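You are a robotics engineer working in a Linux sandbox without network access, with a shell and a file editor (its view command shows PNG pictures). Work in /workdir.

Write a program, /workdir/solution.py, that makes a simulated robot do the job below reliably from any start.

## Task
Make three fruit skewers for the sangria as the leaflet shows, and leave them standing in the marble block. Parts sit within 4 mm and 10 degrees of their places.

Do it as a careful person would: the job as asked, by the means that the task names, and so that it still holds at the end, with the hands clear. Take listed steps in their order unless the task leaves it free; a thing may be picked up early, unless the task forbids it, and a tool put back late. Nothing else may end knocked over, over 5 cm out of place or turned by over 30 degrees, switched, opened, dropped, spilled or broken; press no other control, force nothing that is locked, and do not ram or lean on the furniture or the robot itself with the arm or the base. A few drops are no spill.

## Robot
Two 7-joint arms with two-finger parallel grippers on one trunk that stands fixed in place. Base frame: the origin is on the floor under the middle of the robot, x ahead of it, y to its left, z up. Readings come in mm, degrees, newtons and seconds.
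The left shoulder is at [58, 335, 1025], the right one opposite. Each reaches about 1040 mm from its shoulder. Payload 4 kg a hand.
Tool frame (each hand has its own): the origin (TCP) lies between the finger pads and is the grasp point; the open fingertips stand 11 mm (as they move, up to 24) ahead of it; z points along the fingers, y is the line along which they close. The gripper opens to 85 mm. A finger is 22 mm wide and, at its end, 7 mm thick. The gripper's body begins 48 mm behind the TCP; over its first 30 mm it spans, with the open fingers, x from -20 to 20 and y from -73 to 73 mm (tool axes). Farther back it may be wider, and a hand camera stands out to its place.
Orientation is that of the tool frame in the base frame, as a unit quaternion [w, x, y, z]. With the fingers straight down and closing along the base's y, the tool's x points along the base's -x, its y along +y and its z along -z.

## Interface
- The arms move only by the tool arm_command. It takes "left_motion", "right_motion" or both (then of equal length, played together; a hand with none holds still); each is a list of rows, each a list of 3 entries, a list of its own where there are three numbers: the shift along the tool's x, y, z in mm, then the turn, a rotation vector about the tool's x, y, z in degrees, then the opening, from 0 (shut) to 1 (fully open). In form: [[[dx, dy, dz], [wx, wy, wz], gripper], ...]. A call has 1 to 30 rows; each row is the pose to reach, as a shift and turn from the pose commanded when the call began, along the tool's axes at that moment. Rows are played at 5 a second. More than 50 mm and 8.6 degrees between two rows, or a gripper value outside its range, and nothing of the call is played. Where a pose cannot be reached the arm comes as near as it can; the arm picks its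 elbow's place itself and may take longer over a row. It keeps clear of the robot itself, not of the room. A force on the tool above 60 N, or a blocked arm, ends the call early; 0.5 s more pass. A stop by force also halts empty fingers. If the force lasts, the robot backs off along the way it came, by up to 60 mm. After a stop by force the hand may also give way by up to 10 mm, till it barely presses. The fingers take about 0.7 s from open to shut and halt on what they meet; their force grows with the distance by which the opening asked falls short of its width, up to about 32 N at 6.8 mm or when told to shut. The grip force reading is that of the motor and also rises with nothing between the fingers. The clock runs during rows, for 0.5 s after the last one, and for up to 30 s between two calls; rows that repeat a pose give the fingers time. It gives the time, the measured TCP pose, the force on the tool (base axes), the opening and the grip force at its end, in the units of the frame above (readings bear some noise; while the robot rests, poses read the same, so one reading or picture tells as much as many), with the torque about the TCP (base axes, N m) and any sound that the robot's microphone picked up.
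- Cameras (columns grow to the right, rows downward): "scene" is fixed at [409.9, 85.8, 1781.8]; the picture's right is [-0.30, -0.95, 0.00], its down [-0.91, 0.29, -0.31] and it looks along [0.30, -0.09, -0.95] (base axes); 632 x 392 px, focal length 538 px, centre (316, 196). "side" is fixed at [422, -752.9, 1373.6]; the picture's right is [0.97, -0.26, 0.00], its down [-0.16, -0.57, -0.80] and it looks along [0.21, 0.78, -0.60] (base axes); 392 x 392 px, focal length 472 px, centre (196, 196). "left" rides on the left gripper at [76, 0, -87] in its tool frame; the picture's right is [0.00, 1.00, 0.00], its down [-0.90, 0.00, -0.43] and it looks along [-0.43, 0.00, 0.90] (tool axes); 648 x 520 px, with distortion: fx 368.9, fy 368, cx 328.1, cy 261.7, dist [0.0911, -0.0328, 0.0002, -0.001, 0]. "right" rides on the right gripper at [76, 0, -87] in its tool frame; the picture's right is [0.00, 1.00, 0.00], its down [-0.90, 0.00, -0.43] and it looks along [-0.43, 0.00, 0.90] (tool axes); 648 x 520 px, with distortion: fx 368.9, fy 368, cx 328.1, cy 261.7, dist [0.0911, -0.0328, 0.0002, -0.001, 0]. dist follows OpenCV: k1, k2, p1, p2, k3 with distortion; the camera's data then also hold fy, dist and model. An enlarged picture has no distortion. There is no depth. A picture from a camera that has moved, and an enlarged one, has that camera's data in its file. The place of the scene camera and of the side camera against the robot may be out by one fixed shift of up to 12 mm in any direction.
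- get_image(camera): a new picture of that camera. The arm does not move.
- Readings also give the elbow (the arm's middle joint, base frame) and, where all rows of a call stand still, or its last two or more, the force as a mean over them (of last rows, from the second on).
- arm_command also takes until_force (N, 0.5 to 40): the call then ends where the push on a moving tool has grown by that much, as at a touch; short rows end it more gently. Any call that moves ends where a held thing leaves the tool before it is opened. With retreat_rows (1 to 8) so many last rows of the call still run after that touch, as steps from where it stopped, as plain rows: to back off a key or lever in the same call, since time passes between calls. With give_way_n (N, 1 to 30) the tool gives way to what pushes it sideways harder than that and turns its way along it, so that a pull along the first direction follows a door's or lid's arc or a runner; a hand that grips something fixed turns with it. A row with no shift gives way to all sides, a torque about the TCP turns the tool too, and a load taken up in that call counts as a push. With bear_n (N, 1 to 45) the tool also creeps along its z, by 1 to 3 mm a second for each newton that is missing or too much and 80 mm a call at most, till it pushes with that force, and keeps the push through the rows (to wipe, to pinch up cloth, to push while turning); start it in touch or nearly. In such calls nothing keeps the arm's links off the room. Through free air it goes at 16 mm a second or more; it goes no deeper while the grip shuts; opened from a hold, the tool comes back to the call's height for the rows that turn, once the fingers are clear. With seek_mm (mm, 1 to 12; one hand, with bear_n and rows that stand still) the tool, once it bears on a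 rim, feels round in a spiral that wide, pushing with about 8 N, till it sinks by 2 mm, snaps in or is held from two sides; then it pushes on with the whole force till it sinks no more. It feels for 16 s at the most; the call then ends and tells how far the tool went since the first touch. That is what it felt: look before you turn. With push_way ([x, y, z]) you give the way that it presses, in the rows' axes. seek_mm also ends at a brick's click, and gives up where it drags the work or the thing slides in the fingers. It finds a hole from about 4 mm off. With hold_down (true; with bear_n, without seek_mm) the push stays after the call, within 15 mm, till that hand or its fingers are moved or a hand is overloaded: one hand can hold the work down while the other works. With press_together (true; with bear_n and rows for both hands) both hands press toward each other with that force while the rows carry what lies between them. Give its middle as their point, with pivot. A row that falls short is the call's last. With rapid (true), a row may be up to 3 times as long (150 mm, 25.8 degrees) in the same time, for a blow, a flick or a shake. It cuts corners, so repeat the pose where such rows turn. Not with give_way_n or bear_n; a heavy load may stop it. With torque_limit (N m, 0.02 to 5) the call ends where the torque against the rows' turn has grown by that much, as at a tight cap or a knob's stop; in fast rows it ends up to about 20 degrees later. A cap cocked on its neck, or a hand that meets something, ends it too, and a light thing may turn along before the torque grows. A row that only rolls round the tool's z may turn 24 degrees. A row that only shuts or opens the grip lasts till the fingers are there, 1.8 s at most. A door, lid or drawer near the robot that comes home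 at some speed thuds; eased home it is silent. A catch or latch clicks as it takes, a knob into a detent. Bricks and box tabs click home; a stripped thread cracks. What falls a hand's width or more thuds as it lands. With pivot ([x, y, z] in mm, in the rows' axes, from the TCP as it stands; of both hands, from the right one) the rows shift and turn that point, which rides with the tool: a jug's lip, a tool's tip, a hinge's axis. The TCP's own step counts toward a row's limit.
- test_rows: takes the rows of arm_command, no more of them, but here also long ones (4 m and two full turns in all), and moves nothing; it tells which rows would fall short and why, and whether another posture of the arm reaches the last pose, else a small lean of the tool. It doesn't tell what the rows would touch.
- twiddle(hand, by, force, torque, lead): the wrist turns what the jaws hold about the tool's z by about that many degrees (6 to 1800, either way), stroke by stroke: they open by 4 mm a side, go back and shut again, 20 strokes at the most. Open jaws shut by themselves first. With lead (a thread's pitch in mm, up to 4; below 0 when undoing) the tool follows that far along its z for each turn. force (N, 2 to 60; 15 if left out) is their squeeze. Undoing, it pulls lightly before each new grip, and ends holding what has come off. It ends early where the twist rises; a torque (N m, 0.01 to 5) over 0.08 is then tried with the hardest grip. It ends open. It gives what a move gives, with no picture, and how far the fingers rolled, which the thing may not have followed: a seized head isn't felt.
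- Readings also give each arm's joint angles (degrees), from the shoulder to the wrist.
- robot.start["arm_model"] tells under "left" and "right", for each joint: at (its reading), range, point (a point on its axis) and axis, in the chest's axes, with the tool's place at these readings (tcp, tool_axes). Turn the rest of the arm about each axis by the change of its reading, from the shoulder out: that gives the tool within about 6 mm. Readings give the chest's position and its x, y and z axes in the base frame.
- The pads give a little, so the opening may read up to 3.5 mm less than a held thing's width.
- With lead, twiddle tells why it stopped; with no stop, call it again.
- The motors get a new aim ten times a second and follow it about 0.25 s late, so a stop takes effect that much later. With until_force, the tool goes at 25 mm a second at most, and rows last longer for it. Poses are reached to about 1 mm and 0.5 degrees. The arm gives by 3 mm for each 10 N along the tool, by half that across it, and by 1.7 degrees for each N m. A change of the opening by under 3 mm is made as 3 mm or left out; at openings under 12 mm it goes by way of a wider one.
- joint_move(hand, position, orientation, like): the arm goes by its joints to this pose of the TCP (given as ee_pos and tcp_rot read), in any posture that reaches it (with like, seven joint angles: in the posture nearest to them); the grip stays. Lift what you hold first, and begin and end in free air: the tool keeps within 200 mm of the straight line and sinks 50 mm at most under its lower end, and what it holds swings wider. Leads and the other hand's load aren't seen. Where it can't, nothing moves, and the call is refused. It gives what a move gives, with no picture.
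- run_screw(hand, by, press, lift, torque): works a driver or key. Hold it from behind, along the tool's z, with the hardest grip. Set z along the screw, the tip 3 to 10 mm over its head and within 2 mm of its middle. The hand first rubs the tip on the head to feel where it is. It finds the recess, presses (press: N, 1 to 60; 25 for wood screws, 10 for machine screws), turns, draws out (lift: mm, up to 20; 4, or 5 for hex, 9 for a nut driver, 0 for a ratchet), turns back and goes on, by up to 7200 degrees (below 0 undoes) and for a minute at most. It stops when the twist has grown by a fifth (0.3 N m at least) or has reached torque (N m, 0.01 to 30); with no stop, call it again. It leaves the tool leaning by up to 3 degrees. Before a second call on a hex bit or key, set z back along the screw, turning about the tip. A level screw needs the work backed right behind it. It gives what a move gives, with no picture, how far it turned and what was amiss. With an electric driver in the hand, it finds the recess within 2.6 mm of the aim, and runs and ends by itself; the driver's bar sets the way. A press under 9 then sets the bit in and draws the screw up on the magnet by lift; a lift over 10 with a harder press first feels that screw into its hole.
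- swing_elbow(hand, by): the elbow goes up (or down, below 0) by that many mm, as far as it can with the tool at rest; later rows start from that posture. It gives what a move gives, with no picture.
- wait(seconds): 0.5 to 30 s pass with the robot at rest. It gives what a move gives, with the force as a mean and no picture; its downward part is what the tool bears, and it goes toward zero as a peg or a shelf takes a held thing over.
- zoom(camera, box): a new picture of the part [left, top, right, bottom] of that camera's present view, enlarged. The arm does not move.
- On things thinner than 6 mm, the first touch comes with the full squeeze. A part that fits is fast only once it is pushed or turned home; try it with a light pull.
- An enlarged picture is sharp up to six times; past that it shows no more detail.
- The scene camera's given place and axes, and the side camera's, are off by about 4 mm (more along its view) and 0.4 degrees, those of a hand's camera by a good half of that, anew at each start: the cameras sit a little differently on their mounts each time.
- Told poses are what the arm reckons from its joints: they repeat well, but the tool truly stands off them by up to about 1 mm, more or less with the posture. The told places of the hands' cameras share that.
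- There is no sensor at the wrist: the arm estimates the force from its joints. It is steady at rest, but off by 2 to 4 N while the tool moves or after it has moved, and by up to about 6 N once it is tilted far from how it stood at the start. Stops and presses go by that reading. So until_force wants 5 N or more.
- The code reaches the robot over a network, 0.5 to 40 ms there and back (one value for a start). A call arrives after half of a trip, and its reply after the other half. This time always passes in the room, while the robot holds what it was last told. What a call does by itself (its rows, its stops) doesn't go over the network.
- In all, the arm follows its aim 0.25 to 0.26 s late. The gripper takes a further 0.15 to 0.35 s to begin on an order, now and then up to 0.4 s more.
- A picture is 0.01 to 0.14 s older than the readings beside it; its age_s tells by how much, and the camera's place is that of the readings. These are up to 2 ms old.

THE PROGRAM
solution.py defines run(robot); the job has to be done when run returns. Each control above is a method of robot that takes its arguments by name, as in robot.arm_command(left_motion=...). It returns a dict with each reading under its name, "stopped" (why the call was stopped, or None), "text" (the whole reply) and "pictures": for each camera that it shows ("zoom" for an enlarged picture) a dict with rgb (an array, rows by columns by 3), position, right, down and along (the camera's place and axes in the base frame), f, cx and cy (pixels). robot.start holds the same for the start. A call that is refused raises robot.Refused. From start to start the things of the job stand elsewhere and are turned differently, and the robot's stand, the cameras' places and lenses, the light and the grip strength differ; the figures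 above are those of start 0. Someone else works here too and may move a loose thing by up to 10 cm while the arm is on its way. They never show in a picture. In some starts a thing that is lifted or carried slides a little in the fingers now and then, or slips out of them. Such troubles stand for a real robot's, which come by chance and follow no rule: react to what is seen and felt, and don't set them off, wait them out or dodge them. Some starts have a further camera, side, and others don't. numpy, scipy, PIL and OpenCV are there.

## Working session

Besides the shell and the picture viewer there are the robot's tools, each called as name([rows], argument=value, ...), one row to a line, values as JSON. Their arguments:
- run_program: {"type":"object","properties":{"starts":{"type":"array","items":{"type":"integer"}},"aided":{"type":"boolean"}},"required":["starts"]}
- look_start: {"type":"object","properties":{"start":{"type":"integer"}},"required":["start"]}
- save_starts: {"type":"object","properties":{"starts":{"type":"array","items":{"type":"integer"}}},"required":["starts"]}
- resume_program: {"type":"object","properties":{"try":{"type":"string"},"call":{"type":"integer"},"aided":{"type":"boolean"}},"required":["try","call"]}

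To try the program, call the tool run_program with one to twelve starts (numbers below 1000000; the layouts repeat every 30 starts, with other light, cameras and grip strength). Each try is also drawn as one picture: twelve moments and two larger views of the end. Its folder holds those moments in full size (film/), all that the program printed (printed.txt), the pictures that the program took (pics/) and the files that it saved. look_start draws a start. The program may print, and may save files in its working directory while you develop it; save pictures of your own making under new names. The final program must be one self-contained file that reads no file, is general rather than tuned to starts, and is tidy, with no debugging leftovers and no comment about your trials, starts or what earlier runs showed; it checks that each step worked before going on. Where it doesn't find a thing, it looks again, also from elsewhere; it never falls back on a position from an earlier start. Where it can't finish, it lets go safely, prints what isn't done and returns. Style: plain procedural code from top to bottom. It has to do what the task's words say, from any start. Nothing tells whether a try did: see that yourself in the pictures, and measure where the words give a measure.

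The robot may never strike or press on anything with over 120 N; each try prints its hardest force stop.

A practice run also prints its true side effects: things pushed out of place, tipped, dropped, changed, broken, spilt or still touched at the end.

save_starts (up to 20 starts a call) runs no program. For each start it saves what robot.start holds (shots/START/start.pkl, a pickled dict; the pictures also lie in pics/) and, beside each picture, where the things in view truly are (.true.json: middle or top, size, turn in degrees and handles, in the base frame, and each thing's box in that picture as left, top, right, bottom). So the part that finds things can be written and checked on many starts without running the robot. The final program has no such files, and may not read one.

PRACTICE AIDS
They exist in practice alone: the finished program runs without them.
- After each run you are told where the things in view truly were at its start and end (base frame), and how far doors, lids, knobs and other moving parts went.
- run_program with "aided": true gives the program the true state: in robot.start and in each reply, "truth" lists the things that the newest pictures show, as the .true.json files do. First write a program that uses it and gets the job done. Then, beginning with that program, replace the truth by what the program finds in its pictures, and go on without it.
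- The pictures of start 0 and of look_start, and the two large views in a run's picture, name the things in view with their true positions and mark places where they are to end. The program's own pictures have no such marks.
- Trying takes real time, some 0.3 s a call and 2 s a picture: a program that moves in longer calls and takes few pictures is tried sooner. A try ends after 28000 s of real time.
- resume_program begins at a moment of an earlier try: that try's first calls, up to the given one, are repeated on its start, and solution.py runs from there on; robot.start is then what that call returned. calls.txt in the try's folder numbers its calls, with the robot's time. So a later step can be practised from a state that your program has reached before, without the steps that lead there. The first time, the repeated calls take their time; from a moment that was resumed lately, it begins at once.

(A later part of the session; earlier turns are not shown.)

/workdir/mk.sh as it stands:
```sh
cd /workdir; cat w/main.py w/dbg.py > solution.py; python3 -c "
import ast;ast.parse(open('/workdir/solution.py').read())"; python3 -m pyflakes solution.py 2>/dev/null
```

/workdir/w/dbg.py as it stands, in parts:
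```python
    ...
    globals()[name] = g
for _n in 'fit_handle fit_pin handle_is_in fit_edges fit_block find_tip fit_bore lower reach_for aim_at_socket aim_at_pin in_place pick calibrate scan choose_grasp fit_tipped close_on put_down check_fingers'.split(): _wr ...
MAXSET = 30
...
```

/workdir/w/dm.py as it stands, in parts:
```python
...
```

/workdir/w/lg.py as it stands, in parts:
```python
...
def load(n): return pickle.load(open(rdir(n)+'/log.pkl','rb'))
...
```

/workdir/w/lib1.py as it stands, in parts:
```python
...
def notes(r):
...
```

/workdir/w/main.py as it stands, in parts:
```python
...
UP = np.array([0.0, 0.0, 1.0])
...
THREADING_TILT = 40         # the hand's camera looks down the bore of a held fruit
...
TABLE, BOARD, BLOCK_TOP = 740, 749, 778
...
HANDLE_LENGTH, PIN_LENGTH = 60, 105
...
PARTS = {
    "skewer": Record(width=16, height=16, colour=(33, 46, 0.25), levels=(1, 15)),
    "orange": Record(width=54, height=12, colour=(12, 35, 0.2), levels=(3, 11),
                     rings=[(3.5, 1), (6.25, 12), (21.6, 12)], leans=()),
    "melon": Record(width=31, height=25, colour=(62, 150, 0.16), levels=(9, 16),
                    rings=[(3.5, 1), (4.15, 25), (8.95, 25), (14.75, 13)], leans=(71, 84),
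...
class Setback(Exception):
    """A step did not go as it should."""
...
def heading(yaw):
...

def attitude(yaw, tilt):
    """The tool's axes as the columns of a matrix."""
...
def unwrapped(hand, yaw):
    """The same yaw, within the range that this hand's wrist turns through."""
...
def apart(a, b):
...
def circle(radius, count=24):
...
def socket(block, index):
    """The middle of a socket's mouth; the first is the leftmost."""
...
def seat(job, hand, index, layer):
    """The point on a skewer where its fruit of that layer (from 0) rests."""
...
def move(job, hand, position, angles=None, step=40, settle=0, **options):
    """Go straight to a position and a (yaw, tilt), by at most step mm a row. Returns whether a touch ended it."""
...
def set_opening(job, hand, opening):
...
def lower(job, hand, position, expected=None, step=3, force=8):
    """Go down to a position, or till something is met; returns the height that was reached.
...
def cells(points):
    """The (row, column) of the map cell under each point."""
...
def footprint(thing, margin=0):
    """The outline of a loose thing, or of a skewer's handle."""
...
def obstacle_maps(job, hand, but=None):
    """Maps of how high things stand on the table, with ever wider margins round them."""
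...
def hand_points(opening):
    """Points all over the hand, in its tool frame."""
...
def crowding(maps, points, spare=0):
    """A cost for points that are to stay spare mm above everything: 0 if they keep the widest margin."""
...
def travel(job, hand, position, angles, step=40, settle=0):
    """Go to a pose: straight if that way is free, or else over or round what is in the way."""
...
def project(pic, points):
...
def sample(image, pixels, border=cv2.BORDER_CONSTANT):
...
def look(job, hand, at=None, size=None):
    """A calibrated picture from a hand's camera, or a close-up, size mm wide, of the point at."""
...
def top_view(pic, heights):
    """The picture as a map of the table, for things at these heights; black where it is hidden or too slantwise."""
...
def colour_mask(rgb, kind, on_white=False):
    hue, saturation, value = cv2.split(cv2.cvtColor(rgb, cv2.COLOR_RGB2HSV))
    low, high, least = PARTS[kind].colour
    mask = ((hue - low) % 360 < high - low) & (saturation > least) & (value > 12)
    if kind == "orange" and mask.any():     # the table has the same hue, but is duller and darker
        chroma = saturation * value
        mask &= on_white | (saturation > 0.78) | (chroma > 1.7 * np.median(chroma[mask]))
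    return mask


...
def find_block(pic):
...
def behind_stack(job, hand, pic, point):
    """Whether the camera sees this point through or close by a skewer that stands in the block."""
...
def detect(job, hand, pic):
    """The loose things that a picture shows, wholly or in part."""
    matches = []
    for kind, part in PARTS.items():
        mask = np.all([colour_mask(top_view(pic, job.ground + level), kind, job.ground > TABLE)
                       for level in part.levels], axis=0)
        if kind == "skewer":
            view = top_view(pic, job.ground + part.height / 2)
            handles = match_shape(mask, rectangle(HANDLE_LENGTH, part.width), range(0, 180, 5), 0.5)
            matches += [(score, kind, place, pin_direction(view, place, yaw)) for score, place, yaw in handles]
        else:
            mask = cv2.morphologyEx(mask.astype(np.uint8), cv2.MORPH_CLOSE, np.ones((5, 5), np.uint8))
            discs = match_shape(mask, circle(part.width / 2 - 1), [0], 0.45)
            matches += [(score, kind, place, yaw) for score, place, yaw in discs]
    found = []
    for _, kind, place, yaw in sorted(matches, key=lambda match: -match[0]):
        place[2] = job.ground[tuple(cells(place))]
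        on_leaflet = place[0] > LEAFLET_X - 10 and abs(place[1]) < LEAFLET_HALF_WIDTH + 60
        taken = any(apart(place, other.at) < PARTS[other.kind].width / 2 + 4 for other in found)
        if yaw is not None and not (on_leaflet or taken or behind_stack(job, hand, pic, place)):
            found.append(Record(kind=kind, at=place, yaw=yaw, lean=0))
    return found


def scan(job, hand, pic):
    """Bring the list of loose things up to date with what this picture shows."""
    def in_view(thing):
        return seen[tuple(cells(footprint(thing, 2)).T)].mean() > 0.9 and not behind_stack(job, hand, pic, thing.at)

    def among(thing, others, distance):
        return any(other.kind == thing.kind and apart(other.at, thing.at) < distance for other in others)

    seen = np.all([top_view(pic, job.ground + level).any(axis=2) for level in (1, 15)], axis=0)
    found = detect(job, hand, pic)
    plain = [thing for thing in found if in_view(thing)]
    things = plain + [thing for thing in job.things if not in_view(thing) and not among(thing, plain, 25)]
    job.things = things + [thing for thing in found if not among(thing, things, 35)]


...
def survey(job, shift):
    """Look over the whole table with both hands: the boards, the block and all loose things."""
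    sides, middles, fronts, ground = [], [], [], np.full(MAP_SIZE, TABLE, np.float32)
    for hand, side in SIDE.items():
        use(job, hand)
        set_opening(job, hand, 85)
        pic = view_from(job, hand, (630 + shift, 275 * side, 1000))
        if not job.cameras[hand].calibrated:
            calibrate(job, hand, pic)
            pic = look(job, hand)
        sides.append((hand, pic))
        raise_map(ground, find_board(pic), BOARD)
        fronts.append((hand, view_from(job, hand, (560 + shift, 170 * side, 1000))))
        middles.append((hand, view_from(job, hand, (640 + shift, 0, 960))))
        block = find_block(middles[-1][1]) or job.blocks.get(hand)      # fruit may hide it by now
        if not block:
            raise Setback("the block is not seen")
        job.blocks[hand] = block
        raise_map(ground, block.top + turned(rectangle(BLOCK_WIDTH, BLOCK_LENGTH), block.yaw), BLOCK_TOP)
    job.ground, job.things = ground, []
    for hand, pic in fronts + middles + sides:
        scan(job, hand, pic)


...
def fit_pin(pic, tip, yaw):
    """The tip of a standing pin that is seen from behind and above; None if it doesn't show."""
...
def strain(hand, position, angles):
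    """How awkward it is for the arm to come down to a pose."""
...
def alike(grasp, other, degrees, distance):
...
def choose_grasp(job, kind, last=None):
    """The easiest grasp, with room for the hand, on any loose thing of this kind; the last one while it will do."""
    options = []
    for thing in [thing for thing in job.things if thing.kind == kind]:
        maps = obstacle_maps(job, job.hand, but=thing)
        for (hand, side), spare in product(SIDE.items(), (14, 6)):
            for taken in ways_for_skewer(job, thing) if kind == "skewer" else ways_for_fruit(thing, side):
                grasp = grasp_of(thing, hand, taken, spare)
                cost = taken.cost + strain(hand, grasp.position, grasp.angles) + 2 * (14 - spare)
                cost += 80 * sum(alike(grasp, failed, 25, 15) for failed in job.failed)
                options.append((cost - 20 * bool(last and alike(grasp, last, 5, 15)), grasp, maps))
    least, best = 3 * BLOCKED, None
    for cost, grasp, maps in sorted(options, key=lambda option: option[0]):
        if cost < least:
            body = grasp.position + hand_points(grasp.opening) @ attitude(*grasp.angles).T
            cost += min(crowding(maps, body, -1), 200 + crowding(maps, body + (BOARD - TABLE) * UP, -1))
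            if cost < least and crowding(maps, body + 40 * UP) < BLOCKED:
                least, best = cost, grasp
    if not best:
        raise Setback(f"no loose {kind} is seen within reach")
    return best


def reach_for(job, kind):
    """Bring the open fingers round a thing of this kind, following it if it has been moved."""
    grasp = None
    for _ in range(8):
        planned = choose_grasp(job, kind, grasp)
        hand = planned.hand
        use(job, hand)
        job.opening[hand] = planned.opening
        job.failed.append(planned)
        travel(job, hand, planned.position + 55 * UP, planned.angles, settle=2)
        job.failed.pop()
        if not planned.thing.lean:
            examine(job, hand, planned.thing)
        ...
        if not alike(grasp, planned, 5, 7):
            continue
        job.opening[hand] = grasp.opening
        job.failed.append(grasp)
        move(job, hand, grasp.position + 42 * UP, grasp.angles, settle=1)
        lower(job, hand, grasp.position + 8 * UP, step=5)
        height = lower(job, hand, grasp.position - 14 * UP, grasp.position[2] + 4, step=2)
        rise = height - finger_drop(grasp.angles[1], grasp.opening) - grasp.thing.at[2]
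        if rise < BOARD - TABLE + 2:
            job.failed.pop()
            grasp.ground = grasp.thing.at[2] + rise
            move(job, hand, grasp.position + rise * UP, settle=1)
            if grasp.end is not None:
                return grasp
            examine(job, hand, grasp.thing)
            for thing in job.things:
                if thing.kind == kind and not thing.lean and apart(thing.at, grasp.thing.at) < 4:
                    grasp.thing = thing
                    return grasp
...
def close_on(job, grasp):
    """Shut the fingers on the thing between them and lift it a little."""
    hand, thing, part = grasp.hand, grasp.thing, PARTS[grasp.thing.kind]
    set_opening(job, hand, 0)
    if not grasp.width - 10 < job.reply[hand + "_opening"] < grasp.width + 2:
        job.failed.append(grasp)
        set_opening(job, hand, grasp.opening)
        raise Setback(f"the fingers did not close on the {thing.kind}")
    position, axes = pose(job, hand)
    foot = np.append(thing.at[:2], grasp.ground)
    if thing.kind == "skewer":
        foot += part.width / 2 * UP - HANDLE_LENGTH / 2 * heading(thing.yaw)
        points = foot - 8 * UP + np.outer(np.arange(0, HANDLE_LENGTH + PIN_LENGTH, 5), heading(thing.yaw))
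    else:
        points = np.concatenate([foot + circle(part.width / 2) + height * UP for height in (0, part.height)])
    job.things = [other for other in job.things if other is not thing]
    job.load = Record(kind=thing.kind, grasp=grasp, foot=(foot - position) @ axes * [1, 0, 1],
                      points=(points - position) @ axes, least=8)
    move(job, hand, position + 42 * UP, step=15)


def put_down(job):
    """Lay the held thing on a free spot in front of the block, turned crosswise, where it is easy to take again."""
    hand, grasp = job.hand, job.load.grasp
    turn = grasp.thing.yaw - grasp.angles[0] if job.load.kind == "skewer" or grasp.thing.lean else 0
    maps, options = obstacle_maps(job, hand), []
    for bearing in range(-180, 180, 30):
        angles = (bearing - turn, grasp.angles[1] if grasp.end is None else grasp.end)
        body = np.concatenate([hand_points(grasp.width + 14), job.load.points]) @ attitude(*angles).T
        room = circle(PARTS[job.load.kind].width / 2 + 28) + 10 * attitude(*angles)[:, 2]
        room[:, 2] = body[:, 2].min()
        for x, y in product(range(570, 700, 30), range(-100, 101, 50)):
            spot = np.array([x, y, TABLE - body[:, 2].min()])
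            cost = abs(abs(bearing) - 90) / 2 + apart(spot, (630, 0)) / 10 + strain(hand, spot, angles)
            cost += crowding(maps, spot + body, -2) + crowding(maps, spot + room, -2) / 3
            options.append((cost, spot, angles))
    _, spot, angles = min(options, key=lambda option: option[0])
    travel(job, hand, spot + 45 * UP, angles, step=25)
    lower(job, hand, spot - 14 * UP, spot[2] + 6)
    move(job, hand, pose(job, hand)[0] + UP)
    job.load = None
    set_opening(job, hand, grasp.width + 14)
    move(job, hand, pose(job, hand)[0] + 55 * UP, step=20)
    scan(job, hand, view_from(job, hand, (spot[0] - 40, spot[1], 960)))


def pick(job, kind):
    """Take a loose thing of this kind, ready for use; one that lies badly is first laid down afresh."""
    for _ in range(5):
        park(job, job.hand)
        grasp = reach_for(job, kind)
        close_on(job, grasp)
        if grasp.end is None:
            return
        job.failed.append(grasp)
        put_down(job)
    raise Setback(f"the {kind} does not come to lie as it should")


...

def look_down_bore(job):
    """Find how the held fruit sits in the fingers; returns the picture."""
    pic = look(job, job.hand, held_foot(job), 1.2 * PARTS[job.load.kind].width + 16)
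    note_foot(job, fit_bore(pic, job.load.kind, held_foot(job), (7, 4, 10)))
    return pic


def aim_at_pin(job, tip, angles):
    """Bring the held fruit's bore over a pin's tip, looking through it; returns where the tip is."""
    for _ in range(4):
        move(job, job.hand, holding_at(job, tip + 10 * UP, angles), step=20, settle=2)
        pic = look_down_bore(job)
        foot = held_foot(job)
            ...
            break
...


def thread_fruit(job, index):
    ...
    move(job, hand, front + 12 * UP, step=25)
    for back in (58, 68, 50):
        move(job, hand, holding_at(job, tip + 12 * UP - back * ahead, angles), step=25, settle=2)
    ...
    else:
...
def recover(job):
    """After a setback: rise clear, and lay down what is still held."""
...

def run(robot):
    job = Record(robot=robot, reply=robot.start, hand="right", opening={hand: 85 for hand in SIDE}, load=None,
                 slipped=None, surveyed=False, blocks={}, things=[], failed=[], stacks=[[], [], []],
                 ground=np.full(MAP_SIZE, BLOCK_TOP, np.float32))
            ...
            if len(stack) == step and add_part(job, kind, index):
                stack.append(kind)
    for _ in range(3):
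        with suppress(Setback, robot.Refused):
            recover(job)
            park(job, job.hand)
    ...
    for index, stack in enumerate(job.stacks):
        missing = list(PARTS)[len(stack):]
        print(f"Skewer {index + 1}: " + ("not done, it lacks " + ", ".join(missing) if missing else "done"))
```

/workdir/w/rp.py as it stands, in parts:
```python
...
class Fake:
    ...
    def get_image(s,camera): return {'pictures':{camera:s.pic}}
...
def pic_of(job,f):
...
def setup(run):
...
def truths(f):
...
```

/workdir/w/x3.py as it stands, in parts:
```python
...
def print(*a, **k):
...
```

View /workdir/w/o.png

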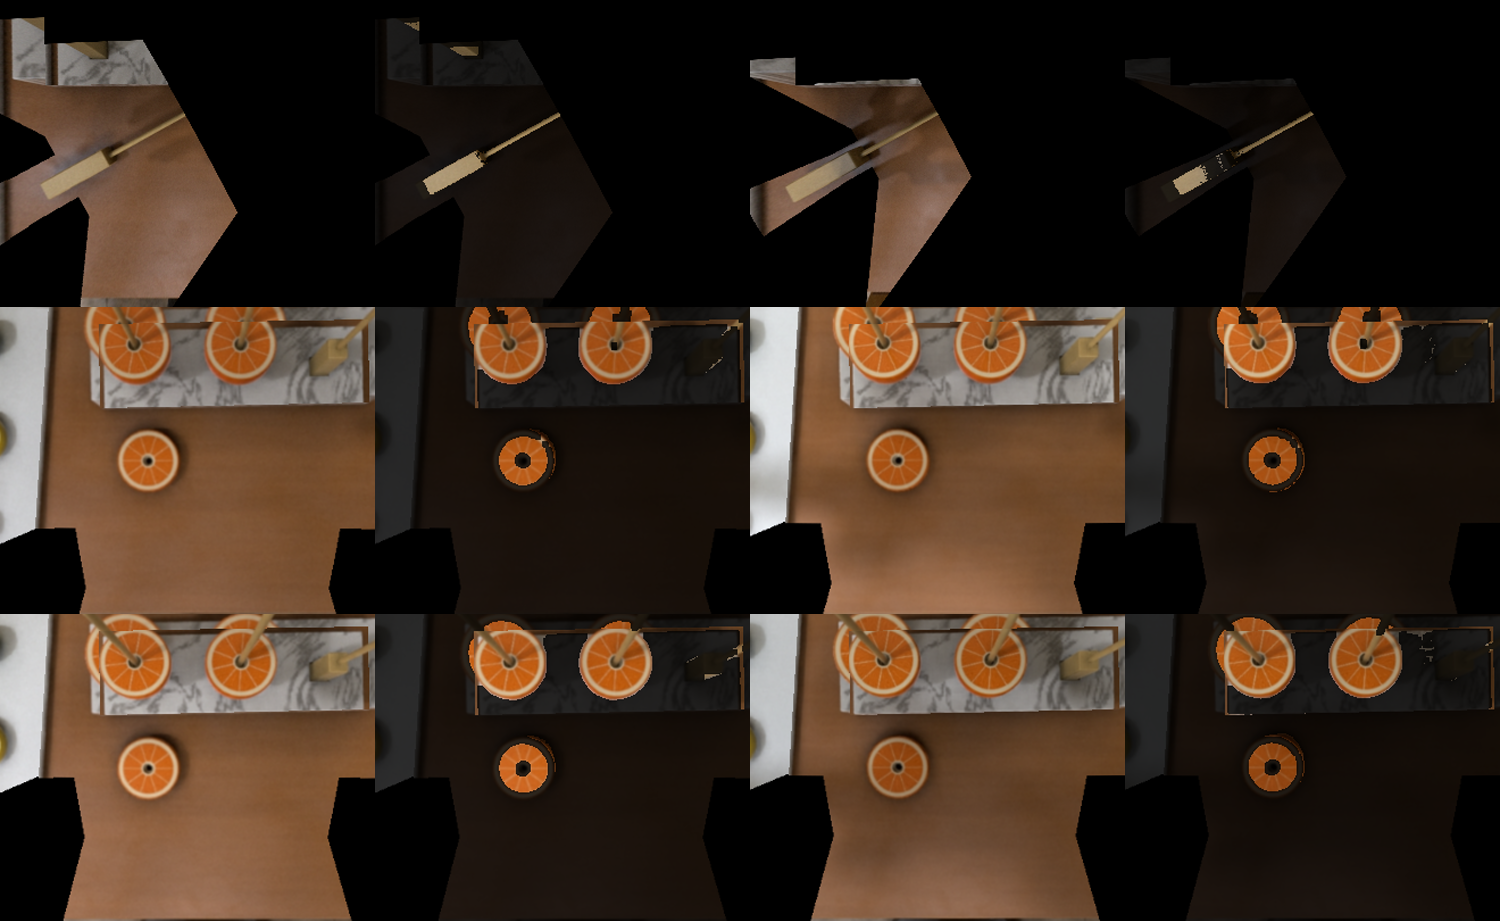

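```bash
cd /workdir/w; python3 - <<'EOF'
from rp import *
L=load('19.31'); n=0
for e in L:
    if e['t']=='call': n=e['n']
    if e['t']=='fn' and e['name']=='scan' and 236<n<346: print(n,e['by'],e['args'],[t.at[:2].tolist() for t in e['things'] if t.kind=='orange'])
job,F=setup('19.12')
f=[f for f in F if f.n==231][0]; pic=pic_of(job,f)
for d in range(-28,30,6):
    p=np.array([648,108,756.])+d*M.heading(299)
    print(d,cv2.cvtColor(M.sample(pic['rgb'],M.project(pic,p[None]))[None],cv2.COLOR_RGB2HSV)[0,0]*[1,100,1], cv2.cvtColor(M.sample(pic['rgb'],M.project(pic,(p+[0,0,-16]+12*M.heading(29))[None]))[None],cv2.COLOR_RGB2HSV)[0,0]*[1,100,1])
EOF
python3 dm.py orange 19.31:316,318,324,326
```

```text
253 survey ['left'] [[660.0, 52.0]]
253 survey ['right'] [[675.0, -341.0], [763.0, -248.0], [664.0, 45.0]]
253 survey ['left'] [[666.0, 45.0], [675.0, -341.0], [763.0, -248.0]]
253 survey ['right'] [[667.0, 45.0], [675.0, -341.0], [763.0, -248.0]]
253 survey ['left'] [[675.0, -341.0], [763.0, -248.0]]
253 survey ['right'] [[675.0, -342.0], [764.0, -249.0]]
256 examine ['right'] [[764.0, -249.0], [675.0, -342.0]]
262 examine ['right'] [[764.0, -250.0], [675.0, -342.0]]
286 examine ['right'] [[676.0, -341.0]]
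292 examine ['right'] [[676.0, -343.0]]
328 survey ['left'] [[661.0, 51.0]]
328 survey ['right'] [[665.0, 44.0]]
328 survey ['left'] [[667.0, 45.0]]
328 survey ['right'] [[667.0, 45.0]]
328 survey ['left'] []
328 survey ['right'] []
342 survey ['left'] [[661.0, 53.0]]
342 survey ['right'] [[666.0, 44.0]]
342 survey ['left'] [[667.0, 46.0]]
342 survey ['right'] [[669.0, 46.0]]
342 survey ['left'] [[662.0, 53.0]]
342 survey ['right'] [[662.0, 53.0]]
345 examine ['right'] [[660.0, 49.0]]
-28 [ 33.7  35.6 136.5] [16.4 28.8 87. ]
-22 [ 36.2  36.7 142.9] [10.2 21.6 79. ]
-16 [ 37.7  35.  140.9] [10.8 16.3 76.8]
-10 [ 37.9  34.2 135.7] [ 9.9 16.9 77. ]
-4 [ 36.8  33.2 135.8] [350.8  10.5  78.5]
2 [ 36.   33.6 134. ] [356.1   8.3  76.7]
8 [ 34.2  30.7 131.6] [326.3   7.8  69.9]
14 [ 34.3  25.7 118.3] [250.7   4.1  75.9]
20 [ 33.1  21.6 105.7] [279.3   3.3  70.8]
26 [ 30.9  19.6 104.2] [325.1   5.8  75.5]
19.31 316 [(0.67, [760.0, 31.0], np.float64(0.0)), (0.44, [665.0, 54.0], np.float64(0.0))]
19.31 318 [(0.55, [661.0, 51.0], np.float64(0.0)), (0.54, [764.0, -46.0], np.float64(0.0)), (0.49, [762.0, 41.0], np.float64(0.0)), (0.35, [797.0, 18.0], np.float64(0.0)), (0.29, [795.0, -84.0], np.float64(0.0))]
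19.31 324 [(0.39, [762.0, -14.0], np.float64(0.0))]
19.31 326 [(0.51, [761.0, -16.0], np.float64(0.0)), (0.49, [758.0, 70.0], np.float64(0.0)), (0.46, [665.0, 44.0], np.float64(0.0)), (0.45, [788.0, 106.0], np.float64(0.0)), (0.25, [791.0, 15.0], np.float64(0.0))]
```

View /workdir/w/o.png

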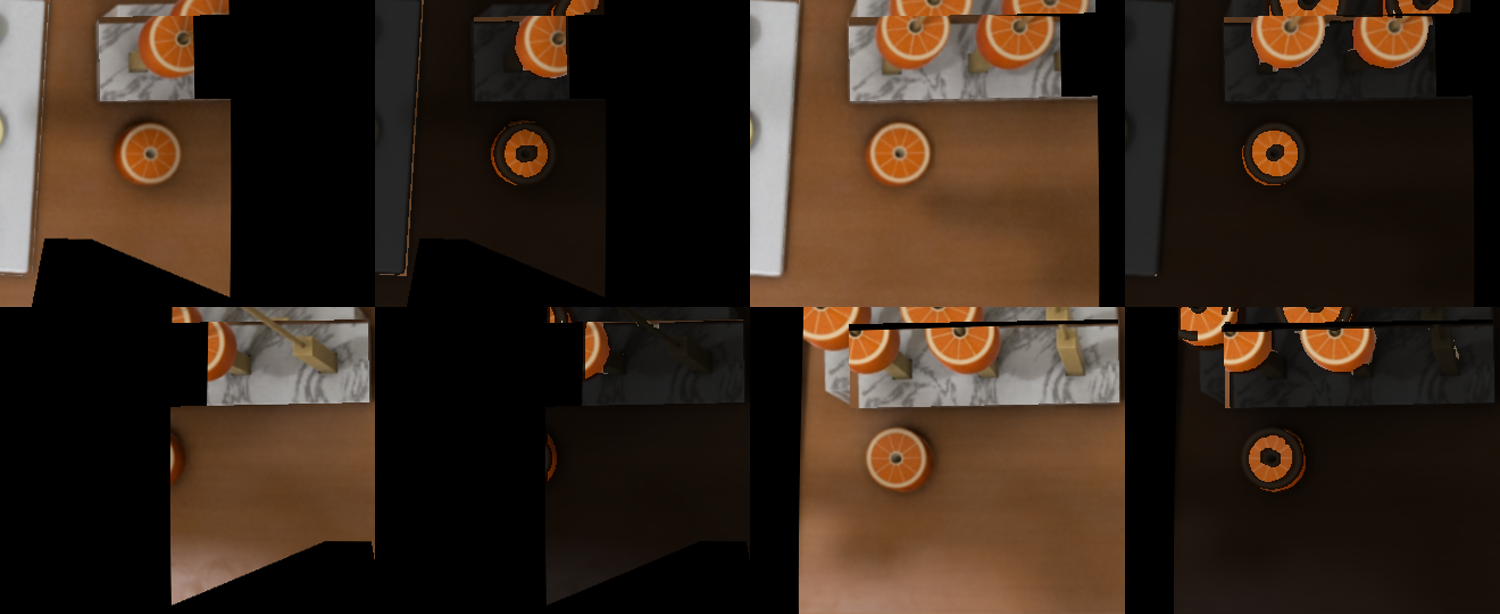

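```bash
cd /workdir/w; cp main.py main_v3.py; python3 - <<'EOF'
s=open('main.py').read()
def rep(a,b,n=1):
    global s
    assert s.count(a)==n,(a,s.count(a))
    s=s.replace(a,b)
# orange on the table
rep('''        mask &= on_white | (saturation > 0.78) | (chroma > 1.7 * np.median(chroma[mask]))
''','''        flesh = mask & ((saturation > 0.78) | (chroma > 1.7 * np.median(chroma[mask])))
        mask &= on_white | (cv2.blur(flesh.astype(np.float32), (9, 9)) > 0.15)
''')
# weak evidence keeps a known thing
rep("range(0, 180, 5), 0.5)","range(0, 180, 5), 0.3)")
rep("[0], 0.45)","[0], 0.3)")
rep("    for _, kind, place, yaw in sorted(matches, key=lambda match: -match[0]):","    for score, kind, place, yaw in sorted(matches, key=lambda match: -match[0]):")
rep("found.append(Record(kind=kind, at=place, yaw=yaw, lean=0))","found.append(Record(kind=kind, at=place, yaw=yaw, lean=0, sure=score > 0.48))")
rep('''    """Bring the list of loose things up to date with what this picture shows."""
''','''    """Bring the list of loose things up to date with a picture. A faint match only confirms what is known."""
''')
rep('''    plain = [thing for thing in found if in_view(thing)]
    things = plain + [thing for thing in job.things if not in_view(thing) and not among(thing, plain, 25)]
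    job.things = things + [thing for thing in found if not among(thing, things, 35)]
''','''    kept = [thing for thing in job.things if not in_view(thing) or among(thing, found, 12)]
    plain = [thing for thing in found if thing.sure and in_view(thing)]
    things = plain + [thing for thing in kept if not among(thing, plain, 25)]
    job.things = things + [thing for thing in found if thing.sure and not among(thing, things, 35)]
''')
# block only while it is bare
rep('''        block = find_block(middles[-1][1]) or job.blocks.get(hand)      # fruit may hide it by now
        if not block:
''','''        hidden = any("orange" in stack for stack in job.stacks)
        block = job.blocks[hand] if hidden else find_block(middles[-1][1])
        if not block:
''')
# a grasp whose last look fails counts as failed
rep('''        if rise < BOARD - TABLE + 2:
            job.failed.pop()
            grasp.ground''','''        if rise < BOARD - TABLE + 2:
            grasp.ground''')
rep('''    for _ in range(8):
        planned = choose_grasp(job, kind, grasp)''','''    for _ in range(8):
        planned = choose_grasp(job, kind, grasp)''')
rep('''    if not grasp.width - 10 < job.reply[hand + "_opening"] < grasp.width + 2:
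        job.failed.append(grasp)
''','''    if not grasp.width - 10 < job.reply[hand + "_opening"] < grasp.width + 2:
''')
rep('''        if grasp.end is None:
            return
        job.failed.append(grasp)
        put_down(job)
''','''        if grasp.end is None:
            return
        put_down(job)
''')
s=s.replace('job.failed','job.tried').replace('failed=[]','tried=[]').replace('alike(grasp, failed, 25, 15) for failed in','alike(grasp, tried, 25, 15) for tried in')
# put_down
a=s.index('def put_down(job):'); b=s.index('    travel(job, hand, spot + 45 * UP')
s=s[:a]+'''def put_down(job):
    """Lay the held thing on a free spot in front of the block, where it is easy to take again."""
    hand, load, grasp = job.hand, job.load, job.load.grasp
    crosswise = load.kind == "skewer" or grasp.thing.lean > 0
    maps, options = obstacle_maps(job, hand), []
    for bearing in range(-180, 180, 30):
        yaw = unwrapped(hand, bearing - crosswise * (grasp.thing.yaw - grasp.angles[0]))
        angles = (yaw, grasp.angles[1] if grasp.end is None else grasp.end)
        body = np.concatenate([hand_points(grasp.width + 14), load.points]) @ attitude(*angles).T
        room = circle(PARTS[load.kind].width / 2 + 28) + 10 * attitude(*angles)[:, 2]
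        room[:, 2] = body[:, 2].min()
        turning = crosswise * abs(abs(bearing) - 90) / 2 + abs(yaw - job.angles[hand][0]) / 15
        turning += 80 * sum(abs(yaw - tried) < 45 for tried in load.tried_yaws)
        for x, y in product(range(570, 700, 30), range(-100, 101, 50)):
            spot = np.array([x, y, TABLE - body[:, 2].min()])
            cost = turning + apart(spot, (630, 0)) / 10 + strain(hand, spot, angles)
            cost += crowding(maps, spot + body, -2) + crowding(maps, spot + room, -2) / 3
            options.append((cost, spot, angles))
    _, spot, angles = min(options, key=lambda option: option[0])
    load.tried_yaws.append(angles[0])
'''+s[b:]
rep("points=(points - position) @ axes, least=8)","points=(points - position) @ axes, least=8, tried_yaws=[])")
# sight_pin / straighten
rep('''def aim_at_pin(job, tip, angles):''','''def sight_pin(job, index):
    """Where the tip of a standing skewer is, as seen from just in front of it."""
    hand, yaw = job.hand, job.blocks[job.hand].yaw
    tip = seat(job, hand, index, 0) + PIN_LENGTH * UP
    for back in (67, 77, 59):
        travel(job, hand, tip + 38 * UP - back * heading(yaw), (yaw, THREADING_TILT), step=25, settle=2)
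        seen = fit_pin(look(job, hand, tip - 10 * UP, 40), tip, yaw)
        if seen is not None:
            return seen
    raise Setback("the pin is not where it should be")


def aim_at_pin(job, tip, angles):''')
a=s.index('    for back in (58, 68, 50):'); b=s.index('    look_down_bore(job)\n    for _ in range(3):')
s=s[:a]+'    tip = sight_pin(job, index)\n'+s[b:]
rep('''def run(robot):''','''def stands_straight(job, index):
    """Look whether a skewer stands straight. One that has jammed askew in its socket is set right by its tip."""
    hand, yaw = job.hand, job.blocks[job.hand].yaw
    upright, grip = seat(job, hand, index, 0) + PIN_LENGTH * UP, 5 * UP - 7 * heading(yaw)
    for _ in range(4):
        with suppress(Setback, job.robot.Refused):
            recover(job)
            set_opening(job, hand, 48)
            tip = sight_pin(job, index)
            if apart(tip, upright) < 5:
                return True
            move(job, hand, tip + grip + 33 * UP, step=20)
            lower(job, hand, tip + grip)
            set_opening(job, hand, 0)
            move(job, hand, upright + grip, step=3)
            set_opening(job, hand, 48)
    return False


def run(robot):''')
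rep('''                stack.append(kind)
    for _ in range(3):
''','''                stack.append(kind)
    straight = [bool(stack) and stands_straight(job, index) for index, stack in enumerate(job.stacks)]
    for _ in range(3):
''')
rep('''        missing = list(PARTS)[len(stack):]
        print(f"Skewer {index + 1}: " + ("not done, it lacks " + ", ".join(missing) if missing else "done"))''','''        if len(stack) < len(PARTS):
            print(f"Skewer {index + 1} is not done: it lacks " + ", ".join(list(PARTS)[len(stack):]) + ".")
        else:
            print(f"Skewer {index + 1} is " + ("done." if straight[index] else "full, but not seen to stand straight."))''')
open('main.py','w').write(s)
EOF
sed -i 's/failed=\[\]/tried=[]/' rp.py; grep -n "tried" main.py; sed -n '/^def reach_for/,/^def close_on/p' main.py
```

```text
376:        tried = best + scale * span * steps
377:        scores[(np.abs(tried - start) > 1.2 * span).any(1)] = 0
378:        best = tried[np.argmax(scores - 1e-3 * (steps ** 2).sum(1))]
720:                cost += 80 * sum(alike(grasp, tried, 25, 15) for tried in job.tried)
742:        job.tried.append(planned)
744:        job.tried.pop()
751:        job.tried.append(grasp)
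786:                      points=(points - position) @ axes, least=8, tried_yaws=[])
802:        turning += 80 * sum(abs(yaw - tried) < 45 for tried in load.tried_yaws)
809:    load.tried_yaws.append(angles[0])
1019:    job.tried, picked = [], False
1061:                 slipped=None, surveyed=False, blocks={}, things=[], tried=[], stacks=[[], [], []],
def reach_for(job, kind):
    """Bring the open fingers round a thing of this kind, following it if it has been moved."""
    grasp = None
    for _ in range(8):
        planned = choose_grasp(job, kind, grasp)
        hand = planned.hand
        use(job, hand)
        job.opening[hand] = planned.opening
        job.tried.append(planned)
        travel(job, hand, planned.position + 55 * UP, planned.angles, settle=2)
        job.tried.pop()
        if not planned.thing.lean:
            examine(job, hand, planned.thing)
        grasp = choose_grasp(job, kind, planned)
        if not alike(grasp, planned, 5, 7):
            continue
        job.opening[hand] = grasp.opening
        job.tried.append(grasp)
        move(job, hand, grasp.position + 42 * UP, grasp.angles, settle=1)
        lower(job, hand, grasp.position + 8 * UP, step=5)
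        height = lower(job, hand, grasp.position - 14 * UP, grasp.position[2] + 4, step=2)
        rise = height - finger_drop(grasp.angles[1], grasp.opening) - grasp.thing.at[2]
        if rise < BOARD - TABLE + 2:
            grasp.ground = grasp.thing.at[2] + rise
            move(job, hand, grasp.position + rise * UP, settle=1)
            if grasp.end is not None:
                return grasp
            examine(job, hand, grasp.thing)
            for thing in job.things:
                if thing.kind == kind and not thing.lean and apart(thing.at, grasp.thing.at) < 4:
                    grasp.thing = thing
                    return grasp
        move(job, hand, pose(job, hand)[0] + 55 * UP, step=20)
    raise Setback(f"the fingers did not get round a {kind}")


def close_on(job, grasp):
```

```bash
cd /workdir/w; cat > td.py <<'EOF'
"""td.py RUN.START ...: misses and false finds of detect"""
from rp import *
import collections
for run in sys.argv[1:]:
    job,F=setup(run); cnt=collections.Counter(); notes=[]
    for f in F:
        if f.zoom or not f.truth or not any(k in f.tag for k in('survey','examine','put_down')): continue
        T=truths(f); loose=[t for t in T if t.raw['centre'][2]<800]
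        if not any(abs(t.at[1])<150 for t in loose): continue
        b=job.blocks[f.hand]
        job.stacks=[['skewer'] if any(t.raw['centre'][2]>815 and M.apart(t.raw['centre'],M.socket(b,i))<12 for t in T) else [] for i in range(3)]
        pic=pic_of(job,f); found=M.detect(job,f.hand,pic)
        seen=np.all([M.top_view(pic, job.ground + l).any(axis=2) for l in (1, 15)], axis=0)
        inview=lambda t: seen[tuple(M.cells(M.footprint(t,2)).T)].mean()>0.9 and not M.behind_stack(job,f.hand,pic,t.at)
        for t in loose:
            if inview(t):
                m=[x for x in found if x.kind==t.kind and M.apart(x.at,t.at)<12]; cnt['n']+=1
                if not m: notes.append(f"MISS {f.n} {t.kind} {t.at.round()} t{t.raw['tilt']}")
                elif not m[0].sure: notes.append(f"weak {f.n} {t.kind}")
        for x in found:
            if not any(x.kind==t.kind and M.apart(x.at,t.at)<25 for t in loose):
                if x.sure: notes.append(f"FALSE {f.n} {x.kind} {x.at[:2]}")
                else: cnt['faint']+=1
    print(run,dict(cnt),'; '.join(notes),flush=True)
EOF
(timeout 570 python3 td.py 19.31 19.12 19.11 18.0 > a.txt &  timeout 570 python3 td.py 19.40 19.13 18.9 18.2 17.7 > b.txt; wait); cat a.txt b.txt | cut -c1-900
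```

```text
19.31 {'n': 325, 'faint': 3} FALSE 4 skewer [629.  11.]; FALSE 5 skewer [630.  11.]; FALSE 46 skewer [584.   2.]
19.12 {'n': 784, 'faint': 16} MISS 46 skewer [649. -79. 748.] t90; MISS 46 skewer [691.  -9. 770.] t75; FALSE 46 skewer [620. -41.]; MISS 48 skewer [649. -79. 748.] t90; MISS 48 skewer [691.  -9. 770.] t75; FALSE 48 skewer [620. -36.]; MISS 52 skewer [649. -79. 748.] t90; MISS 52 skewer [691.  -9. 770.] t75; FALSE 52 skewer [621. -30.]; MISS 54 skewer [649. -79. 748.] t90; MISS 54 skewer [691.  -9. 770.] t75; FALSE 54 skewer [621. -33.]; MISS 56 skewer [649. -79. 748.] t90; MISS 56 skewer [691.  -9. 770.] t75; FALSE 56 skewer [620. -37.]; FALSE 59 skewer [622. -46.]; FALSE 62 skewer [621. -32.]; FALSE 67 skewer [621. -30.]; MISS 82 skewer [701.  54. 773.] t74; FALSE 82 skewer [647.  -5.]; MISS 84 skewer [701.  54. 773.] t74; MISS 84 skewer [684.   2. 766.] t77; FALSE 84 skewer [650.  -2.]; FALSE 84 skewer [622. -36.]; MISS 86 skewer [701.  54. 773.] t74; MISS 86 skewer [684.   2. 766.] t
19.11 {'n': 255, 'faint': 5} FALSE 70 skewer [708. -85.]; MISS 72 skewer [ 763. -132.  750.] t88; FALSE 72 skewer [708. -86.]; MISS 76 skewer [ 763. -132.  750.] t88; FALSE 76 skewer [709. -85.]; FALSE 78 skewer [709. -85.]; MISS 80 skewer [ 763. -132.  750.] t88; FALSE 80 skewer [708. -86.]; FALSE 103 skewer [708. -85.]; MISS 105 skewer [ 763. -132.  750.] t88; FALSE 105 skewer [707. -85.]; MISS 109 skewer [ 763. -132.  750.] t88; FALSE 109 skewer [709. -85.]; MISS 111 skewer [ 763. -132.  750.] t88; FALSE 111 skewer [709. -85.]; MISS 113 skewer [ 763. -132.  750.] t88; FALSE 113 skewer [708. -86.]; MISS 116 skewer [ 763. -132.  750.] t88; FALSE 116 skewer [707. -86.]; FALSE 121 skewer [707. -86.]; MISS 138 skewer [748. -60. 772.] t73; FALSE 138 skewer [682. -85.];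 MISS 140 skewer [748. -60. 772.] t73; FALSE 140 skewer [678. -81.]; MISS 144 skewer [748. -60. 772.] t73; FALSE 144 skewer 
18.0 {'n': 258, 'faint': 4} MISS 61 skewer [716.  90. 769.] t75; FALSE 61 skewer [645.  14.]; MISS 63 skewer [716.  90. 769.] t75; FALSE 63 skewer [646.  15.]; MISS 65 skewer [716.  90. 769.] t75; FALSE 65 skewer [643.  18.]; FALSE 69 skewer [634.   6.]; FALSE 71 skewer [646.  21.]; MISS 73 skewer [716.  90. 769.] t75; FALSE 73 skewer [645.  17.]; MISS 76 skewer [716.  90. 769.] t75; FALSE 76 skewer [644.  17.]; MISS 78 skewer [716.  90. 769.] t75; FALSE 78 skewer [644.  17.]; MISS 139 skewer [619. -58. 748.] t90; MISS 141 skewer [619. -58. 748.] t90; FALSE 177 skewer [675. -69.]; MISS 179 skewer [574. -45. 748.] t90; FALSE 179 skewer [675. -69.]; FALSE 183 skewer [676. -71.]; FALSE 185 skewer [677. -70.]; MISS 187 skewer [574. -45. 748.] t90; FALSE 187 skewer [677. -71.]; FALSE 190 skewer [676. -69.]; FALSE 195 skewer [677. -69.]
19.40 {'n': 225, 'faint': 1} FALSE 12 skewer [681.  -5.]; FALSE 13 skewer [683.  -6.]; MISS 37 skewer [ 603. -113.  748.] t90; FALSE 51 skewer [ 526. -177.]; MISS 53 skewer [ 603. -113.  748.] t90; FALSE 53 skewer [ 527. -175.]; FALSE 108 skewer [ 526. -176.]; FALSE 113 skewer [ 526. -176.]
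19.13 {'n': 183, 'faint': 2} MISS 39 skewer [702.  87. 748.] t90; MISS 44 skewer [702.  87. 748.] t90; MISS 46 skewer [702.  87. 748.] t90; FALSE 52 skewer [566.  -3.]; MISS 54 skewer [702.  87. 748.] t90; MISS 56 skewer [702.  87. 748.] t90; FALSE 79 skewer [700.  88.]; MISS 84 skewer [649.  34. 748.] t90; FALSE 84 skewer [701.  87.]; MISS 86 skewer [609. -92. 748.] t90; MISS 86 skewer [649.  34. 748.] t90; FALSE 86 skewer [701.  87.]; MISS 88 skewer [649.  34. 748.] t90; FALSE 88 skewer [701.  88.]; FALSE 88 skewer [630. -76.]; MISS 94 skewer [609. -92. 748.] t90; MISS 94 skewer [649.  34. 748.] t90; FALSE 94 skewer [700.  86.]; MISS 96 skewer [649.  34. 748.] t90; FALSE 96 skewer [700.  87.]; MISS 99 skewer [609. -92. 748.] t90; MISS 125 skewer [649.  34. 748.] t90; FALSE 125 skewer [700.  87.]; FALSE 130 skewer [700.  88.]; MISS 144 skewer [640.  -4. 748.] t90; FALSE 144 skewer [593.
18.9 {'n': 229, 'faint': 4} MISS 74 skewer [690.  77. 756.] t85; MISS 74 skewer [736.  18. 748.] t90; FALSE 74 skewer [650.   1.]; MISS 76 skewer [690.  77. 756.] t85; MISS 76 skewer [736.  18. 748.] t90; FALSE 76 skewer [639. -15.]; MISS 78 skewer [690.  77. 756.] t85; MISS 78 skewer [736.  18. 748.] t90; FALSE 78 skewer [637. -14.]; FALSE 81 skewer [633. -11.]; MISS 83 skewer [690.  77. 756.] t85; MISS 83 skewer [736.  18. 748.] t90; FALSE 83 skewer [634. -12.]; MISS 85 skewer [690.  77. 756.] t85; MISS 85 skewer [736.  18. 748.] t90; FALSE 85 skewer [635. -14.]; FALSE 88 skewer [637. -14.]; FALSE 88 skewer [685.  42.]; FALSE 93 skewer [636. -15.]; MISS 105 skewer [671.  59. 748.] t90; MISS 110 skewer [671.  59. 748.] t90; FALSE 110 skewer [631.   9.]; MISS 112 skewer [671.  59. 748.] t90; MISS 114 skewer [671.  59. 748.] t90; MISS 121 skewer [671.  59. 748.] t90; MISS 180 skewer [671.
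18.2 {'n': 156, 'faint': 4} 
17.7 {'n': 280, 'faint': 10} FALSE 4 skewer [640.   7.]; FALSE 36 skewer [641.   7.]; FALSE 38 skewer [683. -32.]; MISS 40 skewer [753. -98. 771.] t73; FALSE 40 skewer [680. -27.]; MISS 44 skewer [753. -98. 771.] t73; FALSE 44 skewer [683. -25.]; MISS 46 skewer [753. -98. 771.] t73; FALSE 46 skewer [683. -25.]; MISS 48 skewer [753. -98. 771.] t73; FALSE 48 skewer [679. -28.]; FALSE 48 skewer [576.  77.]; MISS 51 skewer [753. -98. 771.] t73; FALSE 51 skewer [679. -29.]; FALSE 54 skewer [681. -30.]; MISS 70 skewer [755. -51. 770.] t74; FALSE 70 skewer [687. -50.]; MISS 72 skewer [755. -51. 770.] t74; FALSE 72 skewer [684. -45.]; MISS 76 skewer [755. -51. 770.] t74; FALSE 76 skewer [687. -43.]; MISS 78 skewer [755. -51. 770.] t74; FALSE 78 skewer [688. -44.]; MISS 80 skewer [755. -51. 770.] t74; FALSE 80 skewer [683. -47.]; MISS 83 skewer [755. -51. 770.] t74; FALSE 83 skewer [684. -46.]; M
```

```bash
cd /workdir/w; python3 - <<'EOF'
s=open('td.py').read()
s=s.replace("        for t in loose:\n            if inview(t):","        for t in loose:\n            if t.kind!='skewer' and inview(t):")
s=s.replace("M.apart(x.at,t.at)<25 for t in loose","(M.apart(x.at,t.at)<25 if x.kind!='skewer' else M.apart(x.at+52*M.heading(x.yaw),t.raw['centre'])<25) for t in loose")
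open('td.py','w').write(s)
EOF
(timeout 570 python3 td.py 19.31 19.12 19.11 18.0 > a.txt &  timeout 570 python3 td.py 19.40 19.13 18.9 18.2 17.7 > b.txt; wait); cat a.txt b.txt | cut -c1-700
```

```text
19.31 {'n': 270, 'faint': 3} FALSE 4 skewer [629.  11.]; FALSE 5 skewer [630.  11.]; FALSE 46 skewer [584.   2.]
19.12 {'n': 632, 'faint': 5} FALSE 90 skewer [636. -49.]
19.11 {'n': 204, 'faint': 5} 
18.0 {'n': 216, 'faint': 4} FALSE 25 skewer [577.  23.]
19.40 {'n': 185, 'faint': 1} FALSE 12 skewer [681.  -5.]; FALSE 13 skewer [683.  -6.]
19.13 {'n': 130} FALSE 52 skewer [566.  -3.]; FALSE 152 skewer [564.  -2.]
18.9 {'n': 159, 'faint': 4} FALSE 43 skewer [563.   7.]; FALSE 110 skewer [631.   9.]
18.2 {'n': 121, 'faint': 5} FALSE 4 skewer [581.  -1.]; FALSE 13 skewer [581.   6.]
17.7 {'n': 222, 'faint': 12} FALSE 4 skewer [640.   7.]; FALSE 36 skewer [641.   7.]; FALSE 48 skewer [576.  77.]
```

```bash
cd /workdir/w; cat > tflip.py <<'EOF'
from rp import *
import glob
for d in sorted(glob.glob('/workdir/runs/01[6-9]_start*')):
    run=str(int(d.split('/')[-1][:3]))+'.'+d.split('start')[1]; L=load(run); out=[]; n=0; T=None; prev=None; allT={}
    for e in L:
        if e['t']=='call':
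            n=e['n']
            if e['r'].get('truth') and e['name']=='get_image' and 'survey' in e['stack']: T=e['r']['truth']
        if e['t']=='fn' and e['name']=='scan' and e['by']=='survey': prev=(n,e['things'],T)
        elif prev and e['t']=='fn' and e['name']=='choose_grasp':
            m,th,T0=prev; prev=None
            for x in th:
                if x.kind=='skewer':
                    c=[t['centre'] for t in T0 if t['name']=='bamboo skewer']
                    if not any(M.apart(x.at+52*M.heading(x.yaw),p)<25 for p in c): out.append((m,x.at[:2].tolist(),round(x.yaw)))
    print(run,out)
EOF
timeout 500 python3 tflip.py
```

```text
16.0 []
16.3 []
16.5 []
16.6 []
16.7 [(12, [640.0, 6.0], 92)]
16.8 []
17.0 []
17.3 [(155, [715.0, -9.0], 25)]
17.5 []
17.6 []
17.7 []
17.8 []
18.0 []
18.1 []
18.10 []
18.2 []
18.4 []
18.9 []
19.11 []
19.12 []
19.13 []
19.14 []
19.31 []
19.40 []
```

```bash
cd /workdir; cat > w/x4.py <<'EOF'

# ---- wedge each skewer before its last check
_straight = stands_straight
def _tilts(job): return [(t["centre"][:2], t["tilt"]) for t in job.robot.get_image(camera="scene").get("truth", []) if "skewer" in t["name"]]
def stands_straight(job, index):
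    hand, yaw = job.hand, job.blocks[job.hand].yaw
    recover(job); set_opening(job, hand, 48)
    tip = sight_pin(job, index); grip = 5 * UP - 7 * heading(yaw)
    way_ = (0, 90, 180, 270, 45, 135)[(index + int(job.robot.start["left_ee_pos"][0])) % 6]
    move(job, hand, tip + grip + 33 * UP, step=20); lower(job, hand, tip + grip); set_opening(job, hand, 0)
    move(job, hand, tip + grip + 13 * heading(yaw + way_), step=3); set_opening(job, hand, 48); recover(job)
    before = _tilts(job); n = job.robot.n
    out = _straight(job, index)
    print(f"[{n}-{job.robot.n}] wedge {index} toward {way_}", [t[1] for t in before], "->", out, [t[1] for t in _tilts(job)])
    return out
EOF
sed -i "s/for _n in 'fit_handle/for _n in 'sight_pin fit_handle/" w/dbg.py; sh mk.sh; cat w/x3.py w/x4.py >> solution.py
```

```text
(no output)
```

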